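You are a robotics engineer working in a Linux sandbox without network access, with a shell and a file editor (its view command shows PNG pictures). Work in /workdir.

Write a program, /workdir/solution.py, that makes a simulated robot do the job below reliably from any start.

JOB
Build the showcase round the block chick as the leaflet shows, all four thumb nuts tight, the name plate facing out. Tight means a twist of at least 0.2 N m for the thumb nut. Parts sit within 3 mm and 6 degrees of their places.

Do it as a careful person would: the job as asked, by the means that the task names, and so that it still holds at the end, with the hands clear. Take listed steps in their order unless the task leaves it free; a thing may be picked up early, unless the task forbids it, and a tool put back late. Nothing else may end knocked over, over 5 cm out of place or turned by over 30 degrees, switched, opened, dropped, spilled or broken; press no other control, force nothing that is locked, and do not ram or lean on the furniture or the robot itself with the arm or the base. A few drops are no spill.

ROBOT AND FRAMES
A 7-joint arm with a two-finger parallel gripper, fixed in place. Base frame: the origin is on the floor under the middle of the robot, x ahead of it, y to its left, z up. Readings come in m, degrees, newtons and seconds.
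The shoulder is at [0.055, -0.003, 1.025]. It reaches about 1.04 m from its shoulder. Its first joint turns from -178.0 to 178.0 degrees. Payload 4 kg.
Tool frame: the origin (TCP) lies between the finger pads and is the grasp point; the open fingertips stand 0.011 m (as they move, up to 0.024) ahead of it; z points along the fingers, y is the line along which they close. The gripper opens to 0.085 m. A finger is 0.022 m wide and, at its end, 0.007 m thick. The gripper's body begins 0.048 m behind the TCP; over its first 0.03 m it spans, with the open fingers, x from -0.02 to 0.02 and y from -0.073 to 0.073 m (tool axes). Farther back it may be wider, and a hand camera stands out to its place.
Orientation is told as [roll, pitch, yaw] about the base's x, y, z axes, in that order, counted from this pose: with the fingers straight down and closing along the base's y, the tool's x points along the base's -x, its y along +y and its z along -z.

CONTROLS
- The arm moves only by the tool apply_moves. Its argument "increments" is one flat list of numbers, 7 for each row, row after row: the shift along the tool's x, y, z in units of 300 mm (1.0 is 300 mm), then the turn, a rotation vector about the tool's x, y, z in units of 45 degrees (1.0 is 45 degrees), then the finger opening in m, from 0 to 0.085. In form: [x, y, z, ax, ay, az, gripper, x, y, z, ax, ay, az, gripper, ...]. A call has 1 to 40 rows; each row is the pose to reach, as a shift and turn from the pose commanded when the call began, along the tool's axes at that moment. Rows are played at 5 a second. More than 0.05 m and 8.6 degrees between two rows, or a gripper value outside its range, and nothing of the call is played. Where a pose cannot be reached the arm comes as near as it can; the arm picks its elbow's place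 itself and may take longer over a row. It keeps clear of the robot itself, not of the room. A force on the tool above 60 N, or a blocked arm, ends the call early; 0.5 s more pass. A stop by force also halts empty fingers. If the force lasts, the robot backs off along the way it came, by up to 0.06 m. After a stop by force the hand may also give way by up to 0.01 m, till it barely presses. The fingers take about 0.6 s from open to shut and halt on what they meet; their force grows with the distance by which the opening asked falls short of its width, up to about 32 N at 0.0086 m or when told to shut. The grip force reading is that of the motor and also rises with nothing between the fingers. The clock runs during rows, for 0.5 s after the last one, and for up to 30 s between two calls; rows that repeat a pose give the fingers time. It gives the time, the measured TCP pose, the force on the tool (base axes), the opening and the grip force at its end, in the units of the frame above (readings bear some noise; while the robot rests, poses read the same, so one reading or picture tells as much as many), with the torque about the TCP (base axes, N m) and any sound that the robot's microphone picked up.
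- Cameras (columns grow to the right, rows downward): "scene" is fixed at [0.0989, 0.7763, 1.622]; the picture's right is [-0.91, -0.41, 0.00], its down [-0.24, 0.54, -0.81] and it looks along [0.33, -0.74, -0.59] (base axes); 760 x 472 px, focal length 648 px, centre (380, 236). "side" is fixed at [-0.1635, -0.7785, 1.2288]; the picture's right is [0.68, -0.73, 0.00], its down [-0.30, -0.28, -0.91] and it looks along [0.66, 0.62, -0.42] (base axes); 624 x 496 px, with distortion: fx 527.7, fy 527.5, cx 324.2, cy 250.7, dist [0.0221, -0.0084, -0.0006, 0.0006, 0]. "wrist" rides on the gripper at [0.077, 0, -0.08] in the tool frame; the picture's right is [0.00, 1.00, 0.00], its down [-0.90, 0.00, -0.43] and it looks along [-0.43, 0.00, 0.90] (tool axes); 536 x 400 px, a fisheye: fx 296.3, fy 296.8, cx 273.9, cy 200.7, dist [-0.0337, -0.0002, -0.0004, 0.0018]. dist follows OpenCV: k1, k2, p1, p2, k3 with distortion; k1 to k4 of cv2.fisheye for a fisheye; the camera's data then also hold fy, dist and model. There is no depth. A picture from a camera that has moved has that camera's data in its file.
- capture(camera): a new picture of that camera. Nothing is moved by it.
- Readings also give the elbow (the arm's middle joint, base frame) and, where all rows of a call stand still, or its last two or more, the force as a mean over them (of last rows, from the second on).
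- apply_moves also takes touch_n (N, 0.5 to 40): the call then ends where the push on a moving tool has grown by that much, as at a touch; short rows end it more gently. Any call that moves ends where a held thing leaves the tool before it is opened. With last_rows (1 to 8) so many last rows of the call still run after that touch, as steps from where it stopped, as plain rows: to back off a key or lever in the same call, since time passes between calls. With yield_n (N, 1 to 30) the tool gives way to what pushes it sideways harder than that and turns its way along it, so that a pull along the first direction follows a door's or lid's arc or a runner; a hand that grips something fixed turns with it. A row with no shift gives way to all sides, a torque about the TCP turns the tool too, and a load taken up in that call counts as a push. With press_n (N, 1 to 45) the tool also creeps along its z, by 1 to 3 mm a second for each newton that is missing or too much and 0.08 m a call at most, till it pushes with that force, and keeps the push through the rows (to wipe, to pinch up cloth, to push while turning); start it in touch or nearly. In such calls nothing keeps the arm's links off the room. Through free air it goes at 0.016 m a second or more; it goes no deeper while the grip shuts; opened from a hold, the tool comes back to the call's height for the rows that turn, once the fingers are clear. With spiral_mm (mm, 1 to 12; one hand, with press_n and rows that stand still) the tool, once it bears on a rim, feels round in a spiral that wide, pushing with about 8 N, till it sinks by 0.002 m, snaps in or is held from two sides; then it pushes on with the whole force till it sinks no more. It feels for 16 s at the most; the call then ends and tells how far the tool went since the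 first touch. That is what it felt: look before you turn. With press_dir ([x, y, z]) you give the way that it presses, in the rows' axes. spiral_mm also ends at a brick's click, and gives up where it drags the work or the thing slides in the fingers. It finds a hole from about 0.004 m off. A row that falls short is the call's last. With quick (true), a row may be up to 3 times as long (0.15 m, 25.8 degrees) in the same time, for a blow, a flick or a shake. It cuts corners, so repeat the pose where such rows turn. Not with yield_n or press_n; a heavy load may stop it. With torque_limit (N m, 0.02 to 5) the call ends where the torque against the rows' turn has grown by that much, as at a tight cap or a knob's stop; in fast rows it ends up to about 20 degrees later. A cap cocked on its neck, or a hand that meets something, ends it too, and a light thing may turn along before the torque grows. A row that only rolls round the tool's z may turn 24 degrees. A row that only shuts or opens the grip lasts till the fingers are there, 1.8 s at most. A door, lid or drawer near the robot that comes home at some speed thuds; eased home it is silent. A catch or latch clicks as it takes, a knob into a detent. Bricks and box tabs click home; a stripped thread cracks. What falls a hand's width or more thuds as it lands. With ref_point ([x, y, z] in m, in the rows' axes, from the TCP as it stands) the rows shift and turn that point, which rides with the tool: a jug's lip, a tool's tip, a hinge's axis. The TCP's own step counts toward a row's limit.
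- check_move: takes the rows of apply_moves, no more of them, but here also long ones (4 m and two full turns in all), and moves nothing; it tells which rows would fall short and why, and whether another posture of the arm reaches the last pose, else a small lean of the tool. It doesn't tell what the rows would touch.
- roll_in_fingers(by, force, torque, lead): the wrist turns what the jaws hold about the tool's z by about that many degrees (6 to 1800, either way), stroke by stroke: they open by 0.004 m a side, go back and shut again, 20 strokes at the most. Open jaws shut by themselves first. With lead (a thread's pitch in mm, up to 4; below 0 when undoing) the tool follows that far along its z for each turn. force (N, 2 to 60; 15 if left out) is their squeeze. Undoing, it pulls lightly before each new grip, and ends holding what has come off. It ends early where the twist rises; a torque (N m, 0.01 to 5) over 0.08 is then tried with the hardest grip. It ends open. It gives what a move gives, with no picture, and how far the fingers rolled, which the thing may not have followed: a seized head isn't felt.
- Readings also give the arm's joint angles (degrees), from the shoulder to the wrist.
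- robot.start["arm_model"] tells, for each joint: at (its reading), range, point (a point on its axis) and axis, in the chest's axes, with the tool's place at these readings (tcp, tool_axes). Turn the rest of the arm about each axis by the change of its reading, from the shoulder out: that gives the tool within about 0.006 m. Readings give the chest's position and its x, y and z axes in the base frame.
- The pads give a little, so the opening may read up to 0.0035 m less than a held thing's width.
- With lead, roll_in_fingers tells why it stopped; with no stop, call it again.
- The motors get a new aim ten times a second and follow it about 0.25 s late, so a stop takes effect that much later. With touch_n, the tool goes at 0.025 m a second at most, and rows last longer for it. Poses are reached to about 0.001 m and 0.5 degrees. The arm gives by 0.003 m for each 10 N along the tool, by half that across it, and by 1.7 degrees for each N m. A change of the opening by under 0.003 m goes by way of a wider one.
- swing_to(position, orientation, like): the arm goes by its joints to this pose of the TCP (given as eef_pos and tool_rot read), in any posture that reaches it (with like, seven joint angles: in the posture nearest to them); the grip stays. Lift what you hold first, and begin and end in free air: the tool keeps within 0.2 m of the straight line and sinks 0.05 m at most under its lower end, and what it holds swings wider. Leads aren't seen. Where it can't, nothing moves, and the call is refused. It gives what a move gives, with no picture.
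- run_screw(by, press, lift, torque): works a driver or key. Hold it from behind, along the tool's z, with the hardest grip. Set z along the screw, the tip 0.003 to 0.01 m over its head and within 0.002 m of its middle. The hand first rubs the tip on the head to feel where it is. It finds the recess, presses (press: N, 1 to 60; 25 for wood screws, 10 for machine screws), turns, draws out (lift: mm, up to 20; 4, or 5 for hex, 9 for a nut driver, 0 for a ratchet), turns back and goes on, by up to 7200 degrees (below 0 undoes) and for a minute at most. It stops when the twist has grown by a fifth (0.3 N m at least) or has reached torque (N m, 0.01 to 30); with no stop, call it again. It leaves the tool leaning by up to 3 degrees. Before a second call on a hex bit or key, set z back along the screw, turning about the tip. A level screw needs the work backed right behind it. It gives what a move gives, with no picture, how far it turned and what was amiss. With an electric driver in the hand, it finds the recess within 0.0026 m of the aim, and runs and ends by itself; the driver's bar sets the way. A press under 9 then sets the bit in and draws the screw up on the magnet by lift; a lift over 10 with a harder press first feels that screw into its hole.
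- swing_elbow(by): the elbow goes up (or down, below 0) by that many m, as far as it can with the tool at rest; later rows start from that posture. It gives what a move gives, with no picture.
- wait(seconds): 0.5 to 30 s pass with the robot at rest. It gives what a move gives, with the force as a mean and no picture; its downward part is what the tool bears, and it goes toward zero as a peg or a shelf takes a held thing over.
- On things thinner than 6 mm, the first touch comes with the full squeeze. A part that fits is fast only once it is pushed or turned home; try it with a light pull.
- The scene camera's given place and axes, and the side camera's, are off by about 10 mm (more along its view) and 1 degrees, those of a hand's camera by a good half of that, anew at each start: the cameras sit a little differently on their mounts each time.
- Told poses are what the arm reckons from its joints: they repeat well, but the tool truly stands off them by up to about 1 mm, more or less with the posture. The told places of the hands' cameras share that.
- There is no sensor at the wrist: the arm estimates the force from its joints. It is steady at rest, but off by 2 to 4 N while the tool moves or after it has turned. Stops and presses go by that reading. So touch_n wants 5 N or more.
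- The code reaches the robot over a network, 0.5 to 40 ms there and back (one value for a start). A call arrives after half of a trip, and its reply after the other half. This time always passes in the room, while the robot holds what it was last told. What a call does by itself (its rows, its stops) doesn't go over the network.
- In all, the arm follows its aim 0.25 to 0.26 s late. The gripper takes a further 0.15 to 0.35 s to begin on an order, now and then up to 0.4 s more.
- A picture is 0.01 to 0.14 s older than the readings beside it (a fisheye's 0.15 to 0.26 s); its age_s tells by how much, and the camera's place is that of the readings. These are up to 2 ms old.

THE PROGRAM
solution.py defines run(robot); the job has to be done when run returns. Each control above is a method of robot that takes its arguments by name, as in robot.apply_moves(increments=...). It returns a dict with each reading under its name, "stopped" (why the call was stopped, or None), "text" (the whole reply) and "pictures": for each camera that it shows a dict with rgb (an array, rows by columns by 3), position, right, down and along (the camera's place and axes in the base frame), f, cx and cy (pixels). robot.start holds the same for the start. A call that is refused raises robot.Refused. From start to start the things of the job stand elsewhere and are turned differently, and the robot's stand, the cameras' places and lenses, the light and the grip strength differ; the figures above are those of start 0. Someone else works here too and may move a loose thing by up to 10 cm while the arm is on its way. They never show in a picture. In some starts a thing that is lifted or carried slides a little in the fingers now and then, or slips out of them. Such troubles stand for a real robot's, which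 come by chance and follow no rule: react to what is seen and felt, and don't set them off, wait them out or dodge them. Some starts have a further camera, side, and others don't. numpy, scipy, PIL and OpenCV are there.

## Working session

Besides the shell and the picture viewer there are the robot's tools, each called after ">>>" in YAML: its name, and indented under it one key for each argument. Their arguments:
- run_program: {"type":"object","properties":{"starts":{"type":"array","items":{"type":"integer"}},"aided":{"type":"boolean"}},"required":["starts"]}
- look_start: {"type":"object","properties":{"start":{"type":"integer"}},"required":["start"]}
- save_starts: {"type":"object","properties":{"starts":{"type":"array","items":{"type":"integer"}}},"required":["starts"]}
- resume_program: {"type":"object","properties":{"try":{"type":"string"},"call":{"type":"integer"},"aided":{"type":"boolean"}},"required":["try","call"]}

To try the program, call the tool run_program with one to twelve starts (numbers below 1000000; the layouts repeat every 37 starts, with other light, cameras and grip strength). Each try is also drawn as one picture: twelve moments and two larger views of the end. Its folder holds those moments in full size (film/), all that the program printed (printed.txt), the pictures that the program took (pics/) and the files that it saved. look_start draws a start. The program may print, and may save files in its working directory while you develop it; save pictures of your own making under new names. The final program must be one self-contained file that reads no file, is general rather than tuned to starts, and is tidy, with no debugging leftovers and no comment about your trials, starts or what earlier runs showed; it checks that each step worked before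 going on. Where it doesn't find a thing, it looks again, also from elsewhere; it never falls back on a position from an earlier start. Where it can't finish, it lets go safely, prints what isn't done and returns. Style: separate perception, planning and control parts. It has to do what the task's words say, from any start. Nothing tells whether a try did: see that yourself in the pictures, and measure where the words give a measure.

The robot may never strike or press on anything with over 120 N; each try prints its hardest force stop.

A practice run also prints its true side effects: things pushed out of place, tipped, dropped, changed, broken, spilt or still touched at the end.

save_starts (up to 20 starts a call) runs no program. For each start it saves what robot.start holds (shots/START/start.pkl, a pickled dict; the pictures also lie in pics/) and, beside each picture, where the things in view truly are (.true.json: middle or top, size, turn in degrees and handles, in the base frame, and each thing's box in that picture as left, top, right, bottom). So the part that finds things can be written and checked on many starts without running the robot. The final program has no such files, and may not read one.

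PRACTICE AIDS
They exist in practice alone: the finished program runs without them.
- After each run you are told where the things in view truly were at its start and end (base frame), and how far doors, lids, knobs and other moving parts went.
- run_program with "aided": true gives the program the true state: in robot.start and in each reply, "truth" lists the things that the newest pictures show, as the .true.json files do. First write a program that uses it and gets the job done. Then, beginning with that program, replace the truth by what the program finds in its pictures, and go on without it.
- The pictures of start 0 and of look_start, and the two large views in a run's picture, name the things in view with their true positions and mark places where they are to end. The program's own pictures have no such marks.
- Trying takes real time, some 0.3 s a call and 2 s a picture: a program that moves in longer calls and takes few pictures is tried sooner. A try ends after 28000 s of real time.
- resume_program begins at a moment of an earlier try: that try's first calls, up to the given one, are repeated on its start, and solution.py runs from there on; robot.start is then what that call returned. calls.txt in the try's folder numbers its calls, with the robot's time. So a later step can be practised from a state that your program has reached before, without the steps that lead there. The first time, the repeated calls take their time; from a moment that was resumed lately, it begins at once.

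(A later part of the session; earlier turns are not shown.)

```bash
cd /workdir; cat src/30_perception.py
```

```text
# ======================================================================== perception

MAT_COLOUR = np.array([84.0, 106.0, 132.0])
NOMINAL_MAT_HEIGHT = 0.75

# Expected errors of a pose: its shift along (m) and its turn about (degrees) the three axes.
FLAT = (0.01, 0.01, 1e-5, 1e-3, 1e-3, 10)
LOOSE = (0.01, 0.01, 0.005, 15, 15, 15)
NEARLY_FLAT = (0.01, 0.01, 0.001, 0.7, 0.7, 10)


class Part:
    def __init__(self, shape, place):
        self.shape, self.pose = shape, place
        self.placed = self.held = self.sought = False
        self.quality, self.edges_seen = 0.0, 0

    @property
    def position(self):
        return self.pose[:3, 3]

    @property
    def middle(self):
        return carry(self.pose, self.shape.height / 2 * UP)

    @property
    def recognised(self):
        return self.quality >= self.shape.agreement


class Camera:
    """What all pictures of the wrist camera share: the error of its mount and its colour balance."""

    def __init__(self):
        self.mount = np.eye(4)
        self.gains = np.ones(3, np.float32)

    def balance(self, views):
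        pixels = np.vstack([view.rgb[view.colour("blue") > 0.9] for view in views])
        if len(pixels) > 1000:
            self.gains = (MAT_COLOUR / np.median(pixels, 0)).astype(np.float32)
        for view in views:
            view.develop()


class View:
    """A picture of the wrist camera, a fisheye."""

    def __init__(self, picture, camera, opening):
        self.camera, self.rgb = camera, picture["rgb"]
        left, _, right = np.linalg.svd(np.array([picture["right"], picture["down"], picture["along"]], float).T)
        self.told = pose(picture["position"], left @ right)
        self.focal = np.array([picture["f"], picture.get("fy", picture["f"])])
        self.centre = np.array([picture["cx"], picture["cy"]])
        self.distortion = np.array(picture["dist"])
        self.opening = opening
        self.develop()

    @property
    def frame(self):
        return self.told @ self.camera.mount

    def develop(self):
        rgb = np.float32(self.rgb) * self.camera.gains
        self.image = np.dstack([rgb, 400 * (rgb[..., 1] - rgb[..., 2]) / (rgb.sum(2) + 60)])
        self.colours = {}
        self.free = self.clear_of_fingers()

    def clear_of_fingers(self):
        free = np.zeros(self.rgb.shape[:2], np.uint8)
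        cv2.circle(free, tuple(int(c) for c in self.centre), 295, 1, -1)
        axes = np.array([[0, 1, 0], np.cross(CAMERA_AXIS, [0, 1, 0]), CAMERA_AXIS]).T
        tool = self.told @ inverse(pose(CAMERA_PLACE, axes))
        for corners in hand_corners(self.opening, self.opening)[:4].reshape(-1, 8, 3):
            cv2.fillConvexPoly(free, cv2.convexHull(self.project(carry(tool, corners)).astype(np.int32)), 0)
        return cv2.erode(free, np.ones((7, 7)), borderValue=0).astype(np.float32)

    def project(self, points):
        local = carry(inverse(self.frame), points)
        radius = np.hypot(local[..., 0], local[..., 1]) + 1e-12
        angle = np.arctan2(radius, local[..., 2])
        bent = angle * np.polyval([*self.distortion[::-1], 1], np.minimum(angle, 1.3) ** 2)
        return self.centre + self.focal * local[..., :2] * (bent / radius)[..., None]

    def colour(self, name):
        """How well each pixel has the named colour, from 0 to 1."""
        if name not in self.colours:
            red, green, blue, _ = cv2.split(cv2.GaussianBlur(self.image, (0, 0), 0.6))
            total = red + green + blue + 20
            redness, yellowness = (red - green) / total, (green - blue) / total
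            grey = ramp(np.hypot(redness + 0.007, yellowness), 0.04, 0.02)
            self.colours[name] = {
                "blue": lambda: ramp(yellowness, -0.025, -0.05) * ramp(redness, 0, -0.025),
                "dark": lambda: grey * ramp(total, 460, 380),
                "white": lambda: grey * ramp(total, 360, 440),
                "brown": lambda: ramp(abs(redness - 0.11), 0.07, 0.045) * ramp(abs(yellowness - 0.09), 0.07, 0.05),
                "gold": lambda: ramp(yellowness, 0.1, 0.14) * ramp(yellowness - redness, 0.03, 0.07),
                "red": lambda: ramp(redness - yellowness, 0.1, 0.2),
                "mint": lambda: ramp(redness, -0.01, -0.025) * ramp(yellowness, -0.03, -0.01) * ramp(total, 460, 580),
            }[name]().astype(np.float32)
        return self.colours[name]


def sample(image, pixels, how=cv2.INTER_LINEAR):
    pixels = np.float32(pixels)
    if pixels.ndim == 2:
        return sample(image, pixels[None], how)[0]
    return cv2.remap(image, pixels[..., 0], pixels[..., 1], how)


def pierced(solids, eye, points, beyond=False):
    """Which of the lines from the eye to the points (or on beyond them) pass through one of the solids."""
    way = (points - eye + 1e-9)[:, None]
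    lower, upper = (solids[:, 0:6:2] - eye) / way, (solids[:, 1:6:2] - eye) / way
    enter, leave = np.minimum(lower, upper).max(2), np.maximum(lower, upper).min(2)
    offset = eye[:2] - (solids[:, 0:4:2] + solids[:, 1:4:2]) / 2
    square = np.sum(way[..., :2] ** 2, 2)
    nearest = -np.sum(way[..., :2] * offset, 2) / square
    spare = nearest ** 2 - (np.sum(offset ** 2, 1) - ((solids[:, 1] - solids[:, 0]) / 2) ** 2) / square
    half = np.where(solids[:, 6] > 0, np.sign(spare) * np.sqrt(abs(spare)), np.inf)
    enter, leave = np.maximum(enter, nearest - half), np.minimum(leave, nearest + half)
    return np.any((enter < leave) & (beyond | (enter < 1)), 1)


def unhidden(view, points, parts):
    eye = view.frame[:3, 3]
    shown = sample(view.free, view.project(points)) > 0.99
    for part in parts:
        if shown.any() and not part.shape.clear:
            back = inverse(part.pose)
            shown[shown] = ~pierced(part.shape.solids, carry(back, eye), carry(back, points[shown]))
    return shown


def visible_edges(view, part, others):
    edges = part.shape.held_edges if part.held else part.shape.edges
    eye = carry(inverse(part.pose), view.frame[:3, 3])
    sight = eye - edges[:, :3]
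    first, second = (np.sum(sight * edges[:, k:k + 3], 1) / np.linalg.norm(sight, axis=1) for k in (3, 6))
    shows = (first * second < 0) | ((first > 0) & (edges[:, 13] > 0))
    edges = edges[shows & (np.hypot(first, second) > 0.25)]
    if len(edges) and part.shape.one_colour:
        edges = edges[~pierced(part.shape.solids, eye, edges[:, :3] + 1.5 * MM * (edges[:, 3:6] + edges[:, 6:9]), True)]
    if len(edges):
        sight = eye - edges[:, :3]
        lifted = edges[:, :3] + 1.5 * MM * sight / np.linalg.norm(sight, axis=1)[:, None] + 0.2 * MM * edges[:, 6:9]
        edges = edges[unhidden(view, carry(part.pose, lifted), {part, *others})]
    return edges


def measure_edges(view, part, others, reach):
    """Seeks the part's edges within reach pixels of where they are expected.

    Gives for each visible sample its point, the pixels that it moves across the edge for each metre
    along the base's axes, and how many pixels off the edge lies (nan where there is none).
    """
    edges = visible_edges(view, part, others)
    if not len(edges):
        return np.zeros((0, 3)), np.zeros((0, 3)), np.zeros(0)
    points, axes = carry(part.pose, edges[:, :3]), part.pose[:3, :3]
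    pixels = view.project(points)
    slopes = np.stack([view.project(points + 1e-5 * step) - pixels for step in np.eye(3)], 2) / 1e-5
    along = np.einsum("nij,nj->ni", slopes, np.cross(edges[:, 3:6], edges[:, 6:9]) @ axes.T)
    along /= np.linalg.norm(along, axis=1)[:, None] + 1e-9
    across = along[:, ::-1] * (-1, 1)
    across *= np.sign(np.einsum("ni,nij,nj->n", across, slopes, edges[:, 6:9] @ axes.T))[:, None]
    steps = np.arange(-reach - 1, reach + 1.01, 0.5)
    line = pixels[:, None] + steps[:, None] * across[:, None]
    profile = sum(sample(view.image, line + k * along[:, None], cv2.INTER_CUBIC) for k in (-1, 0, 1)) / 3
    change, mix, steps = profile[:, :-2] - profile[:, 2:], edges[:, 9:13], steps[1:-1]
    fall = np.where(mix.any(1)[:, None], np.einsum("nsc,nc->ns", change, mix), 0.6 * np.linalg.norm(change, axis=2))
    peaks = (fall[:, 1:-1] >= fall[:, :-2]) & (fall[:, 1:-1] >= fall[:, 2:])
    best = 1 + np.argmax(peaks * fall[:, 1:-1] * np.exp(-0.5 * (steps[1:-1] / reach) ** 2), 1)
    before, peak, after = (fall[np.arange(len(edges)), best + k] for k in (-1, 0, 1))
    offsets = steps[best] + 0.25 * (before - after) / np.minimum(before - 2 * peak + after, -1e-6)
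    found = (peak > 4) & (peak >= before) & (peak >= after)
    return points, np.einsum("ni,nij->nj", across, slopes), np.where(found, offsets, np.nan)


def marks_seen(part, views):
    """How well the part's marks show their colours, from 0 to 1."""
    values = []
    for colour, point in part.shape.marks:
        point = carry(part.pose, np.array([point]) * MM)
        values += [sample(view.colour(colour), view.project(point))[0] for view in views if unhidden(view, point, [part])[0]]
    return sum(values) / (len(values) + 1)


def lettering(plate, view):
    """The share of dark print on the front of the name plate."""
    x, z = np.meshgrid(np.arange(-26, 26, 0.5), np.arange(9, 24, 0.5))
    face = carry(plate.pose, np.stack([x, 0 * x - 2.3, z], -1) * MM)
    brightness = sample(view.image, view.project(face))[..., :2].sum(2)
    return np.mean(brightness < 0.82 * np.percentile(brightness, 75, axis=0))


def twist(values):
    return pose(values[:3], Rotation.from_rotvec(values[3:6]).as_matrix())


def robust_solution(jacobian, offsets, weights, spread, so_far, scale):
    step = np.zeros(len(spread))
    for _ in range(5):
        weighted = jacobian.T * weights / (1 + ((offsets - jacobian @ step) / scale) ** 2)
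        step = np.linalg.solve(weighted @ jacobian + np.diag(spread ** -2.0), weighted @ offsets - so_far / spread ** 2)
    return step


def fit(parts, views, others=(), errors=FLAT, reaches=(6, 4, 2.5, 2), axes=np.eye(3), calibrate=False):
    """Moves the parts till their edges agree with the pictures, and notes each one's share of edges found.

    errors hold along the given axes. With calibrate, the camera's mount and the parts' common height are fitted too.
    """
    to_radians = np.array([1, 1, 1, *np.radians([1, 1, 1])])
    shared = np.array([0.005] * 3 + [0.01] * 3 + [0.02]) * (1 if calibrate else 1e-6)
    posture = np.array([5e-4] * 3 + [1e-3] * 3) * (1 if len(views) > 1 else 1e-4)
    spread = np.concatenate([np.tile(errors * to_radians, len(parts)), np.tile(posture, len(views)), shared])
    so_far, first_view = np.zeros(len(spread)), 6 * len(parts)
    for reach in reaches:
        rows, owners = [], []
        for p, part in enumerate(parts):
            for v, view in enumerate(views):
                points, slopes, offsets = measure_edges(view, part, [*parts, *others], reach)
                eye, eye_axes = view.frame[:3, 3], view.frame[:3, :3]
                row = np.zeros((len(points), len(spread) + 2))
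                row[:, 6 * p:6 * p + 6] = np.hstack([slopes @ axes, np.cross(points - part.position, slopes) @ axes])
                row[:, -9:-3] = -np.hstack([slopes @ eye_axes, np.cross(points - eye, slopes) @ eye_axes])
                row[:, first_view + 6 * v:first_view + 6 * v + 6] = row[:, -9:-3]
                row[:, -3], row[:, -2], row[:, -1] = slopes[:, 2], offsets, 4 * min(1, 25 / max(1, len(points)))
                rows.append(row)
                owners += [p] * len(points)
        rows, owners = np.vstack(rows), np.array(owners)
        found = rows[np.isfinite(rows[:, -2])]
        step = robust_solution(found[:, :-2], found[:, -2], found[:, -1], spread, so_far, reach / 4)
        step_of_parts = step[:first_view].reshape(-1, 6)
        so_far[:first_view] += step[:first_view]
        so_far[-7:] += step[-7:]
        agree = np.nan_to_num(abs(rows[:, -2] - rows[:, :-2] @ step), nan=9) < 1
        for p, (part, values) in enumerate(zip(parts, step_of_parts)):
            turn = twist(np.concatenate([axes @ values[:3], axes @ values[3:]]))
            part.pose = pose(part.position + turn[:3, 3] + step[-1] * UP, turn[:3, :3] @ part.pose[:3, :3])
            part.edges_seen = np.sum(owners == p)
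            part.quality = agree[owners == p].sum() / max(12, part.edges_seen)
        if calibrate:
            views[0].camera.mount = views[0].camera.mount @ twist(step[-7:-1])


class Map:
    """The table from above: the mean of what the pictures show at a given height over each cell."""

    def __init__(self, views, frame, half, cell=0.002):
        self.views, self.frame, self.cell = views, frame, cell
        x, y = np.meshgrid(*(np.arange(-h, h, cell) for h in half))
        self.cells = carry(frame, np.stack([x, y, 0 * x], -1))
        self.layers = {}

    def layer(self, colour, height):
        if (colour, height) not in self.layers:
            points, total, weight = self.cells + height * MM * UP, 0, 1e-6
            for view in self.views:
                pixels = view.project(points)
                share = sample(view.free, pixels) / np.sum((points - view.frame[:3, 3]) ** 2, 2)
                total, weight = total + share * sample(view.colour(colour), pixels), weight + share
            self.layers[colour, height] = np.float32(total / weight)
        return self.layers[colour, height]

    def matches(self, shape, count, yaws=None):
        """The poses at which the shape's pattern fits best, with their scores, the best first."""
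        half = int((shape.radius + 0.02) / self.cell)
        x, y = np.meshgrid(*[np.arange(-half, half + 1) * self.cell / MM] * 2)
        if yaws is None:
            yaws = np.arange(0, max(1, shape.repeat), np.clip(np.degrees(1.5 * self.cell / shape.radius), 2.5, 15))
        best, best_yaw = np.full(self.cells.shape[:2], -1.0), np.zeros(self.cells.shape[:2])
        for yaw in yaws:
            cos, sin, score = np.cos(np.radians(yaw)), np.sin(np.radians(yaw)), 0
            for colour, height, weight, region in shape.pattern:
                kernel = np.float32(region(cos * x + sin * y, cos * y - sin * x))
                score = score + cv2.filter2D(self.layer(colour, height), -1, kernel * weight / kernel.sum(),
                                             borderType=cv2.BORDER_CONSTANT)
            best_yaw[score > best] = yaw
            best = np.maximum(best, score)
        found = []
        for _ in range(count):
            cell = np.unravel_index(best.argmax(), best.shape)
            found.append((best[cell], upright(self.cells[cell], yaw_of(self.frame) + best_yaw[cell])))
            best[np.linalg.norm(self.cells - self.cells[cell], axis=2) < 0.022] = -1
        return found


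def rough_tray(picture):
    """The tray's pose to within some centimetres, from the blue of its mat in a fixed camera's picture."""
    x, y = np.meshgrid(*[np.arange(-1.1, 1.1, 0.005)] * 2)
    cells = np.stack([x, y, 0 * x + NOMINAL_MAT_HEIGHT], -1)
    local = (cells - picture["position"]) @ np.array([picture["right"], picture["down"], picture["along"]]).T
    pixels = local[..., :2] / np.maximum(local[..., 2:], 1e-3) * picture["f"] + (picture["cx"], picture["cy"])
    red, green, blue = cv2.split(sample(cv2.GaussianBlur(np.float32(picture["rgb"]), (0, 0), 1), pixels))
    total = red + green + blue + 30
    mat = cells[((blue - red) / total > 0.09) & ((blue - green) / total > 0.03)]
    options = []
    for yaw in np.arange(0, 180, 1.5):
        turned = carry(about("z", -yaw), mat)
        counts = np.histogram2d(turned[:, 0], turned[:, 1], bins=320, range=[(-1.6, 1.6)] * 2)[0]
        size = (TRAY_HALF[1] // 5 - 1, TRAY_HALF[0] // 5)
        cover = cv2.GaussianBlur(cv2.boxFilter(np.float32(counts), -1, size, normalize=False), (0, 0), 1.5)
        middle = np.array(np.unravel_index(cover.argmax(), cover.shape)) * 0.01 - 1.595
        options.append((cover.max(), about("z", yaw) @ pose((*middle, NOMINAL_MAT_HEIGHT))))
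    tray = max(options, key=lambda option: option[0])[1]
    return tray if tray[:2, 1] @ tray[:2, 3] > 0 else tray @ about("z", 180)
```

```bash
cd /workdir; cat src/35_scene.py
```

```text
class Scene:
    """What is known of the table: the tray, its holders and the parts."""

    KIT = ((BASE, 1), (LID, 1), (TURNTABLE, 1), (POST, 4), (PANE, 4), (BEARING, 1), (CHICK, 1), (PLATE, 1), (NUT, 4))

    def __init__(self, tray):
        self.tray = Part(TRAY, tray)
        self.camera = Camera()
        self.calibrated = False
        self.parts, self.holders = [], []

    @property
    def base(self):
        return self.all(BASE)[0]

    @property
    def things(self):
        return [self.tray, *self.holders, *self.parts]

    def without(self, part):
        return [thing for thing in self.things if thing is not part]

    def all(self, shape):
        return [part for part in self.parts if part.shape is shape]

    def loose(self, shape):
        return [part for part in self.all(shape) if not part.placed]

    def missing(self):
        return [shape for shape, count in self.KIT if len(self.all(shape)) < count]

    def outside(self, points):
        """How far the points lie outside the mat (below 0: inside)."""
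        local = carry(inverse(self.tray.pose), points)[..., :2]
        return np.max(abs(local) - np.array(TRAY_HALF) * MM, -1)

    def ground(self, points):
        return self.tray.position[2] - MAT_OVER_TABLE * MM * (self.outside(points) > 2 * MM)

    def chart(self, views, cell=0.002):
        return Map(views, self.tray.pose, np.array(TRAY_HALF) * MM + 0.14, cell)

    def calibrate(self, views):
        """Finds the tray, and the camera's mount and the mat's height from the big flat parts."""
        self.camera.balance(views)
        chart = Map(views, self.tray.pose, (0.62, 0.38), 0.004)
        self.tray.pose = chart.matches(TRAY, 1, np.arange(-15, 15.1, 1.5))[0][1]
        lid, turntable, base = (Part(shape, chart.matches(shape, 1)[0][1]) for shape in (LID, TURNTABLE, BASE))
        fit([lid, turntable, base], views, reaches=(12, 9, 6, 4, 3, 2), calibrate=True)
        for view in views:
            view.develop()
        self.tray.pose = pose([*self.tray.position[:2], lid.position[2]], self.tray.pose[:3, :3])
        fit([self.tray], views, [lid, turntable, base])
        self.calibrated = self.tray.recognised and sum(part.recognised for part in (lid, turntable, base)) >= 2

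    def take_stock(self, views):
        """Finds the parts that are still missing."""
        coarse, fine = self.chart(views, 0.004), self.chart(views)
        for shape, count in self.KIT:
            if len(self.all(shape)) < count:
                self.parts += self.find(shape, count - len(self.all(shape)), coarse if shape.radius > 0.07 else fine)

    def recalibrate(self, views):
        level = [part for part in self.parts if part.shape not in (NUT, CHICK, PLATE) and self.lies_flat(part)]
        before = level[0].position[2]
        fit(level, views, self.things, reaches=(3, 2, 2), calibrate=True)
        self.tray.pose = raised(self.tray.pose, level[0].position[2] - before)
        for part in self.parts:
            if part not in level:
                part.pose = raised(part.pose, level[0].position[2] - before)
                fit([part], views, self.things, reaches=(3, 2))

    def add_holders(self):
        self.holders = [Part(HOLDERS[part.shape], part.pose) for part in self.parts if part.shape in HOLDERS]

    def lies_flat(self, part):
        return tilt_of(part.pose) < 0.3 and abs(part.position[2] - self.tray.position[2]) < 0.5 * MM

    def find(self, shape, count, chart):
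        """Up to count parts of this shape that are not among the known ones."""
        found = []
        for score, place in chart.matches(shape, count + 7):
            if len(found) == count or score < 0.12:
                break
            known = self.parts + found
            if any(self.overlap(Part(shape, place), other) for other in known):
                continue
            turns = (0, 90, 180, 270) if shape in (BASE, CHICK) else (0, 22, 45, 67) if shape is POST else (0,)
            part = self.settle(shape, [place @ about("z", turn) for turn in turns], chart.views)
            if part.recognised and not any(self.overlap(part, other) for other in known):
                found.append(part)
        return found

    @staticmethod
    def overlap(part, other):
        """Whether a find is only another sight of a known part."""
        if other.held or (other.placed and part.shape is BASE):
            return False
        local = carry(inverse(other.pose), part.middle)
        bounds = other.shape.solids[:, :4]
        inside = np.all((local[:2] > bounds[:, ::2].min(0) - 5 * MM) & (local[:2] < bounds[:, 1::2].max(0) + 5 * MM))
        return inside

    def settle(self, shape, starts, views):
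        """The best fit from these starts: standing on the ground, or tipped where that agrees better."""
        def tried(place, errors, reaches):
            part = Part(shape, place)
            fit([part], views, self.things, errors, reaches)
            return part

        def merit(part):
            return part.quality + 0.4 * marks_seen(part, views)

        middle = pose(shape.height / 2 * UP)
        views = [view for view in views if shape.radius > 0.07 or unhidden(view, (starts[0] @ middle)[None, :3, 3], [])[0]] or views
        flat = max((tried(upright([*place[:2, 3], self.ground(place[:3, 3])], yaw_of(place)), FLAT, (6, 4, 2.5, 2))
                    for place in starts), key=merit)
        if len(views) < 2 or shape in (*HOLDERS, LID):
            return flat
        if shape is BASE:
            tipped = tried(flat.pose, NEARLY_FLAT, (4, 3, 2))
            return tipped if tilt_of(tipped.pose) > 0.5 and tipped.quality > flat.quality + 0.02 else flat
        if flat.quality > shape.agreement + 0.2 and not self.on_rim(flat):
            return flat
        tips = [np.eye(4)] + [about(axis, angle) for axis in "xy" for angle in (-30, 30)]
        starts = [flat.pose @ about("z", turn) @ middle @ tip @ inverse(middle)
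                  for turn in ((0, 90, 180, 270) if shape.repeat else (0,)) for tip in tips]
        rough = sorted((tried(place, LOOSE, (8, 5, 3)) for place in starts), key=merit)
        tipped = max((tried(part.pose, LOOSE, (4, 2.5, 2, 2)) for part in rough[-3:]), key=merit)
        return tipped if tilt_of(tipped.pose) > 5 and merit(tipped) > merit(flat) + 0.04 else flat

    def on_rim(self, part):
        return abs(self.outside(part.position) - 2 * MM) < part.shape.radius + 2 * MM

    def sight(self, part, view, errors=FLAT, reaches=(8, 5, 3, 2, 2)):
        """The part's pose as a new picture shows it; None if it isn't about where it was."""
        trial = Part(part.shape, part.pose)
        fit([trial], [view], self.without(part), errors, reaches)
        return trial.pose if trial.recognised and distance(trial.pose, part.pose) < 8 * MM else None

    def confirm(self, part, view):
        """Follows the part in a new picture, and the whole build with a part of it; False if it isn't seen there."""
        place = self.sight(part, view)
        if place is None:
            return False
        if part.placed or part.shape is BASE:
            self.move_build(place @ inverse(part.pose))
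        else:
            part.pose = place
        return True

    def move_build(self, change):
        for part in self.parts:
            if part.placed or part.shape is BASE:
                part.pose = change @ part.pose

    def locate(self, seat, view):
        """The seat's pose, corrected by what the picture shows of the things that guide the part in."""
        expected, seen = [], []
        for shape, place in seat.guides:
            guide = Part(shape, self.base.pose @ pose(np.array(place) * MM))
            others = [thing for thing in self.things if thing.held or distance(thing.pose, guide.pose) > 3 * MM]
            start = guide.position
            fit([guide], [view], others, (1e-3, 1e-3, 1e-5, 1e-3, 1e-3, 1), (4, 3, 2, 2))
            if guide.recognised and np.linalg.norm(guide.position - start) < 2.5 * MM:
                expected.append(start)
                seen.append(guide.position)
        place = self.base.pose @ seat.local
        if not seen:
            return place
        expected_middle, seen_middle = np.mean(expected, 0), np.mean(seen, 0)
        before, after = expected - expected_middle, seen - seen_middle
        turn = np.degrees(np.sum(np.cross(before, after)[:, 2]) / (np.sum(before ** 2) + 1e-9))
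        return upright(seen_middle, turn) @ shifted(place, -expected_middle)

    def see_in_hand(self, part, view, tool):
        """Fits a held part, which may have slid or turned between the pads; False if it can't be made out."""
        trials = []
        for errors, reaches, start in (((5e-4, 2e-4, 3e-4, 0.2, 0.3, 0.5), (3, 2, 2), part.pose),
                                       *(((4e-3, 2e-4, 4e-3, 0.5, 5, 1), (12, 8, 5, 3, 2, 2), raised(part.pose, -drop))
                                         for drop in (0, 4 * MM, 9 * MM))):
            trials.append(Part(part.shape, start))
            trials[-1].held = True
            fit(trials[-1:], [view], self.without(part), errors, reaches, tool[:3, :3])
        slid = max(trials[1:], key=lambda trial: trial.quality)
        best = slid if slid.quality > trials[0].quality + 0.15 else trials[0]
        if best.quality > 0.4:
            part.pose = best.pose
        return best.quality > 0.4
```

```bash
cd /workdir; cat src/40_planning.py
```

```text
# ======================================================================== planning

SHOULDER = np.array([0.06, 0.0, 1.0248])
UPPER_ARM, FOREARM, WRIST_TO_TCP = 0.4208, 0.3145, 0.3095
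NEAREST, FARTHEST = 0.255, 0.729  # the wrist's distance from the shoulder
DOWN = about("y", 180)
STAND_OFF = 0.06
HEADROOM = 0.015
LEAFLET_FOOT, LEAFLET_SLOPE = 0.185, 60  # the space behind the tray in which the leaflet may stand
LEANS = (0, 10, -10, 20, -20, 30, -30, 40, -40)
ALL_ROUND, SQUARE = range(0, 360, 15), range(0, 360, 90)
NOTHING = np.zeros((0, 3))


def tool_pose(position, heading, lean=0):
    """The hand points down, with its camera opposite to the heading; it leans away from the camera's side."""
    return upright(position, heading) @ DOWN @ about("y", lean)


def backed(tool, by):
    return shifted(tool, -by * tool[:3, 2])


def wrist_of(tool):
    return backed(tool, WRIST_TO_TCP)[:3, 3] - SHOULDER


def azimuth_of(tool):
    x, y, _ = wrist_of(tool)
    return np.degrees(np.arctan2(y, x))


def roll_of(tool):
    """About the angle that the last joint has at this pose."""
    return wrap(yaw_of(tool) - azimuth_of(tool) + 180)


def in_reach(tool):
    wrist = wrist_of(tool)
    span, azimuth = np.linalg.norm(wrist), np.arctan2(wrist[1], wrist[0])
    if not NEAREST < span < FARTHEST:
        return False
    rise = np.arcsin(wrist[2] / span) - np.arccos((span ** 2 + FOREARM ** 2 - UPPER_ARM ** 2) / (2 * span * FOREARM))
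    forearm = np.array([np.cos(rise) * np.cos(azimuth), np.cos(rise) * np.sin(azimuth), np.sin(rise)])
    return forearm @ tool[:3, 2] > np.cos(np.radians(114))


def reaching(tool, pivot):
    """The pose, tilted about a point of the tool frame as far as it takes to bring a far wrist into reach."""
    tilted = tool
    for _ in range(6):
        excess = np.linalg.norm(wrist_of(tilted)) - FARTHEST
        if excess < 0:
            break
        frame = upright(carry(tool, pivot), azimuth_of(tilted))
        tilted = frame @ about("y", -min(2.5, np.degrees((excess + 0.3 * MM) / WRIST_TO_TCP))) @ inverse(frame) @ tilted
    return tilted


def stand_off(tool):
    return reaching(backed(tool, STAND_OFF), np.zeros(3))


def viewpoint(target, heading, lean, height):
    """A pose in reach from which the camera looks at the target, or as near to it as can be."""
    for pull in np.arange(0, 0.3, 0.01):
        tool = tool_pose(target, heading, lean)
        sight = tool[:3, :3] @ CAMERA_AXIS
        tool = shifted(tool, sight * height / sight[2] - tool[:3, :3] @ CAMERA_PLACE)
        outward = wrist_of(tool) * (1, 1, 0)
        tool = shifted(tool, -pull * outward / np.linalg.norm(outward))
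        excess = roll_of(tool) - np.clip(roll_of(tool), -155, 155)
        if in_reach(tool) and abs(excess) < 5:
            break
        heading -= excess
    return tool


def steps(start, goal, length=0.045, angle=8.0):
    count = int(np.ceil(max(distance(start, goal) / length, np.linalg.norm(turn_between(start, goal)) / angle, 1e-6)))
    return [blend(start, goal, (k + 1) / count) for k in range(count)]


def swung(frame, angle, centre):
    """The pose turned about the vertical through a point."""
    return upright(centre, angle) @ shifted(frame, -centre)


class Grip:
    """How a shape may be held: the width between the pads, and the choices, the best first, of the fingertips' height
    over its underside, the hand's heading, its lean about the closing line, and its offset sideways (mm, degrees)."""

    def __init__(self, shape, width, tips, headings, leans=LEANS, offsets=(0,)):
        self.shape, self.width, self.headings = shape, width * MM, headings
        self.released = min(WIDEST, self.width + 12 * MM)
        self.styles = sorted(
            ((1 if shape in (PANE, PLATE) else 8) * rank + 0.06 * abs(lean) + 0.15 * abs(offset) + 0.15 * (18 - play),
             min(WIDEST, self.width + play * MM), height * MM, lean, offset * MM)
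            for rank, height in enumerate(tips) for lean in leans for offset in offsets for play in (18, 9))

    def grasp(self, heading, tips, lean, offset):
        """The tool's pose in the part's frame."""
        depth = np.clip((self.shape.height - tips) / 2, 8 * MM, 18 * MM)
        height = tips + FINGER_HALF_WIDTH * abs(np.sin(np.radians(lean))) + depth * np.cos(np.radians(lean))
        return backed(about("z", heading) @ tool_pose((offset, 0, height), 0, lean), tip_lead(self.width) - depth)


GRIPS = {grip.shape: grip for grip in (
    Grip(BASE, 8, [25], SQUARE, (0,)),
    Grip(BEARING, 41, [2.5, 8.2], ALL_ROUND, offsets=(0, 5, -5)),
    Grip(TURNTABLE, 45.5, [8.2], ALL_ROUND, LEANS[:7]),
    Grip(CHICK, 24.5, [35.5], (90, 270)),
    Grip(POST, 22, [66], SQUARE),
    Grip(PANE, 4, [67, 52], (0, 180), LEANS[:5]),
    Grip(LID, 33, [15], SQUARE, (0, 10, 20)),
    Grip(NUT, 26.4, [3, 8.2], ALL_ROUND, offsets=(0, 4, -4, 7, -7)),
    Grip(PLATE, 72, [11, 17], (90,), range(0, -31, -5), (0, -4, -7)))}


class Seat:
    """A part's place on the base (mm, degrees), how far over it the part begins to enter, and the things that guide it."""

    def __init__(self, place, depth, guides=(), yaw=0):
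        self.local, self.depth, self.guides = upright(np.array(place) * MM, yaw), depth * MM, guides


ROD_TIPS = [(ROD_TIP, (x, y, ROD_TOP)) for x, y in ROD_PLACES]
POSTS = [(POST, (x, y, 18)) for x, y in ROD_PLACES]
LEAFLET = [
    (BEARING, [Seat((0, 0, 21.5), 19.5)]),
    (TURNTABLE, [Seat((0, 0, 32), 9.5)]),
    (CHICK, [Seat((0, 0, 50), 8.5, [(TURNTABLE, (0, 0, 32))])]),
    (POST, [Seat(POSTS[k][1], 116, [ROD_TIPS[k]]) for k in range(4)]),
    (PANE, [Seat((*np.add(ROD_PLACES[k], ROD_PLACES[k - 1]) / 2, 22), 96, [POSTS[k], POSTS[k - 1]], 90 * (k + 1)) for k in range(4)]),
    (LID, [Seat((0, 0, 118), 16, ROD_TIPS)]),
    (NUT, [Seat((*ROD_PLACES[k], 132), 2, [ROD_TIPS[k]]) for k in range(4)]),
    (PLATE, [Seat((0, SLOT_Y, 18), 8)])]


class Room:
    """Where the hand can be among the given things."""

    def __init__(self, scene, things):
        self.scene = scene
        self.points = np.vstack([carry(thing.pose, thing.shape.skin) for thing in things if not thing.held])
        self.ceiling = max(self.points[:, 2].max(), scene.tray.position[2] + ROD_TOP * MM) + HEADROOM
        self.costs, self.patches = {}, {}

    def over(self, tool, load=NOTHING):
        """The pose, raised till the hand and its load (points in the tool frame) pass over everything."""
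        lowest = carry(tool, np.vstack([hand_corners(0, 0).reshape(-1, 3), load]))[:, 2].min()
        return reaching(raised(tool, max(0, self.ceiling - lowest)), foot_of(load))

    def near(self, position):
        cell = tuple(np.round(position[:2] / 0.04))
        if cell not in self.patches:
            self.patches[cell] = self.points[np.linalg.norm(self.points[:, :2] - np.multiply(cell, 0.04), axis=1) < 0.21]
        return self.patches[cell]

    def crowding(self, tool, opening, width):
        """0 with ample room round the hand; infinite where it would touch something."""
        corners = carry(tool, hand_corners(opening, width))
        heights = (corners[..., 2] - self.scene.ground(corners)).min(1)
        if heights.min() < MM:
            return np.inf
        points = self.near(tool[:3, 3])
        points = carry(inverse(tool), points[points[:, 2] > corners[..., 2].min() - MM])
        points[:, 1] = abs(points[:, 1])
        points = points[(abs(points[:, 0] - 0.025) < 0.095) & (points[:, 1] < 0.09) & (points[:, 2] < 0.031)]
        gaps = []
        for bounds in hand_boxes(opening, width):
            gaps.append(np.sqrt(np.sum((points - np.clip(points, bounds[::2], bounds[1::2])) ** 2, 1).min(initial=1)))
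            if gaps[-1] < (MM if len(gaps) <= 2 else 2 * MM):
                return np.inf
        fingers, body = min(gaps[:2]), min(*gaps[2:], *heights[2:])
        _, behind, height = carry(inverse(self.scene.tray.pose), corners[3:].reshape(-1, 3)).T
        intrusion = np.max(behind - LEAFLET_FOOT - height / np.tan(np.radians(LEAFLET_SLOPE)))
        return 4 * (ramp(fingers, 7 * MM, MM) ** 2 + ramp(body, 16 * MM, 2 * MM) ** 2 + (max(0, intrusion + 0.01) / 0.03) ** 2)

    def cost(self, tool, opening, width, load, rise=0.025):
        """The cost of taking or leaving a load at this pose, which it has to move straight to from a height of rise."""
        key = (np.round(tool, 5) + 0.0).tobytes(), opening
        if key not in self.costs:
            cost = self.crowding(tool, opening, width) if in_reach(tool) else np.inf
            if cost < np.inf:
                entry = reaching(raised(tool, rise), foot_of(load))
                cost += 1.5 * np.linalg.norm(turn_between(tool, entry)) + ramp(abs(roll_of(tool)), 145, 180)
                cost += 0 if in_reach(entry) and in_reach(self.over(tool, load)) else np.inf
            self.costs[key] = cost
        return self.costs[key]

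    def route(self, start, roll, goal, load):
        """Rows up from the start, across over everything, and down to the goal; roll is the last joint's angle."""
        first, last = self.over(start, load), self.over(goal, load)
        turn = roll_of(goal) - roll + wrap(azimuth_of(goal) - azimuth_of(start))
        turn += wrap(yaw_of(goal) - yaw_of(start) - turn)
        unturned = swung(last, -turn, last[:3, 3])
        angle = np.hypot(turn, np.linalg.norm(turn_between(first, unturned)))
        count = int(max(distance(first, last) / 0.044, angle / 8)) + 1
        across = [blend(first, unturned, (k + 1) / count) for k in range(count)]
        across = [self.over(swung(tool, turn * (k + 1) / count, tool[:3, 3]), load) for k, tool in enumerate(across)]
        up = steps(start, first) + [first] if distance(start, first) > MM else []
        return up + across + ([last] + steps(last, goal) if distance(last, goal) > MM else [])

    def free_spots(self, part):
        """Places on the mat where the part can stand with room all round, the nearest first."""
        u, v = np.meshgrid(*(np.arange(-half + 45, half - 44, 15) * MM for half in TRAY_HALF))
        spots = carry(self.scene.tray.pose, np.stack([u.ravel(), v.ravel(), 0 * u.ravel()], 1))
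        room = cKDTree(self.points[:, :2]).query(spots[:, :2])[0] - part.shape.radius
        worth = np.minimum(room, 0.05) - 0.05 * np.linalg.norm(spots - part.position, axis=1)
        return [spots[k] for k in np.argsort(-worth) if room[k] > 0.01 and in_reach(tool_pose(spots[k] + 0.03 * UP, 0))][:3]


def load_of(shape, grasp):
    """The corners of a held shape, in the tool frame."""
    return carry(inverse(grasp), shape.corners)


def foot_of(load):
    """The middle of the load's farthest end, in the tool frame."""
    return load[load[:, 2] > load[:, 2].mean()].mean(0) if len(load) else np.zeros(3)


def footing(scene, part):
    """The pose by which a part is grasped: a flat round one is taken as lying on the ground, square to the tray."""
    if part.shape in (NUT, BEARING):
        return upright([*part.middle[:2], scene.ground(part.middle)], yaw_of(scene.tray.pose))
    return part.pose


def turns_of(shape):
    """The turns about its upright axis that leave a part the same."""
    return [about("z", angle) for angle in range(0, 360, 360 if shape is PLATE else shape.repeat or 15)]


def best_placing(room, grip, grasp, targets, roll):
    """Of the targets, rows (pose, rise), the cheapest to leave the part at: its cost, its number and the turn."""
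    load, best = load_of(grip.shape, grasp), (np.inf, None, None)
    for number, (place, rise) in enumerate(targets):
        for turn in turns_of(grip.shape):
            tool = place @ turn @ grasp
            cost = room.cost(tool, grip.released, grip.width, load, rise) + abs(roll_of(tool) - roll) / 300
            if grip.shape is NUT and rise:
                cost += abs(roll_of(tool) - 140) / 100
            if cost < best[0]:
                best = cost, number, turn
    return best


def best_grasp(room, part, targets, roll, plain=False):
    """The cheapest way to take the part to one of the targets: its cost, the grasp and the opening."""
    grip, place, best = GRIPS[part.shape], footing(room.scene, part), (np.inf, None, None)
    for price, opening, tips, lean, offset in grip.styles:
        if price >= best[0] or (plain and (lean or tips > grip.styles[0][2])):
            continue
        options, unturned = [], grip.grasp(0, tips, lean, offset)
        for heading in grip.headings:
            grasp = about("z", heading) @ unturned
            cost = room.cost(place @ grasp, opening, grip.width, load_of(part.shape, grasp))
            if cost < best[0]:
                roll_there = roll_of(place @ grasp)
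                cost += price + abs(roll_there - roll) / 300 + 0.02 * tilt_of(place @ grasp @ DOWN)
                options.append((cost, roll_there, grasp))
        for cost, roll_there, grasp in sorted(options, key=lambda option: option[0])[:3]:
            if cost < best[0]:
                cost += best_placing(room, grip, grasp, targets, roll_there)[0]
                best = min(best, (cost, grasp, opening), key=lambda option: option[0])
    return best


def spot_targets(room, part):
    yaws = range(0, 360, 45) if part.shape.repeat else [0]
    return [(upright(spot, yaw_of(room.scene.tray.pose) + yaw), 0) for spot in room.free_spots(part) for yaw in yaws]


def finished_case(base):
    return [Part(BASE, base)] + [Part(shape, base @ seat.local) for shape, seats in LEAFLET[3:7] for seat in seats]


def gap_to_base(base, thing):
    """How far a thing stays from the outline of the base at this pose."""
    points, outline = carry(inverse(base) @ thing.pose, thing.shape.skin)[:, :2], BASE.solids[0]
    return np.min(np.max(np.maximum(outline[0:4:2] - points, points - outline[1:4:2]), 1))


def best_base_place(scene):
    """Where to slide the base, by 4 cm at most, so that all rods are in reach and the hand can get at the name plate.

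    Gives the pose and the small parts that lie in the way.
    """
    base, plate, options = scene.base, scene.all(PLATE)[0], []
    gaps = {thing: gap_to_base(base.pose, thing) for thing in scene.without(base)}
    gaps = {thing: min(gap - MM, 14 * MM) for thing, gap in gaps.items() if gap < 0.06}
    for length, angle in [(0, 0)] + [(length, angle) for length in (20, 29, 38) for angle in range(0, 360, 20)]:
        place = shifted(base.pose, carry(about("z", yaw_of(scene.tray.pose) + angle), [length * MM, 0, 0]))
        in_the_way = [thing for thing, gap in gaps.items() if gap_to_base(place, thing) < gap]
        if all(thing.shape in (NUT, BEARING, CHICK) for thing in in_the_way):
            span = max(np.linalg.norm(wrist_of(tool_pose(carry(place, np.array([x, y, 165]) * MM), 0))) for x, y in ROD_PLACES)
            cost = 1.5 * len(in_the_way) + (0.5 + length / 60) * (length > 0) + (max(0, span - 0.69) / 0.016) ** 2
            options.append((cost, place, in_the_way))
    slot, best = dict(LEAFLET)[PLATE][0], (np.inf, base.pose, [])
    for cost, place, in_the_way in sorted(options, key=lambda option: option[0]):
        if cost + 3.3 < best[0]:
            room = Room(scene, [scene.tray, *scene.holders, *finished_case(place)])
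            cost += min(50, best_grasp(room, plate, [(place @ slot.local, slot.depth)], 0)[0])
            best = min(best, (cost, place, in_the_way), key=lambda option: option[0])
    return best[1:]
```

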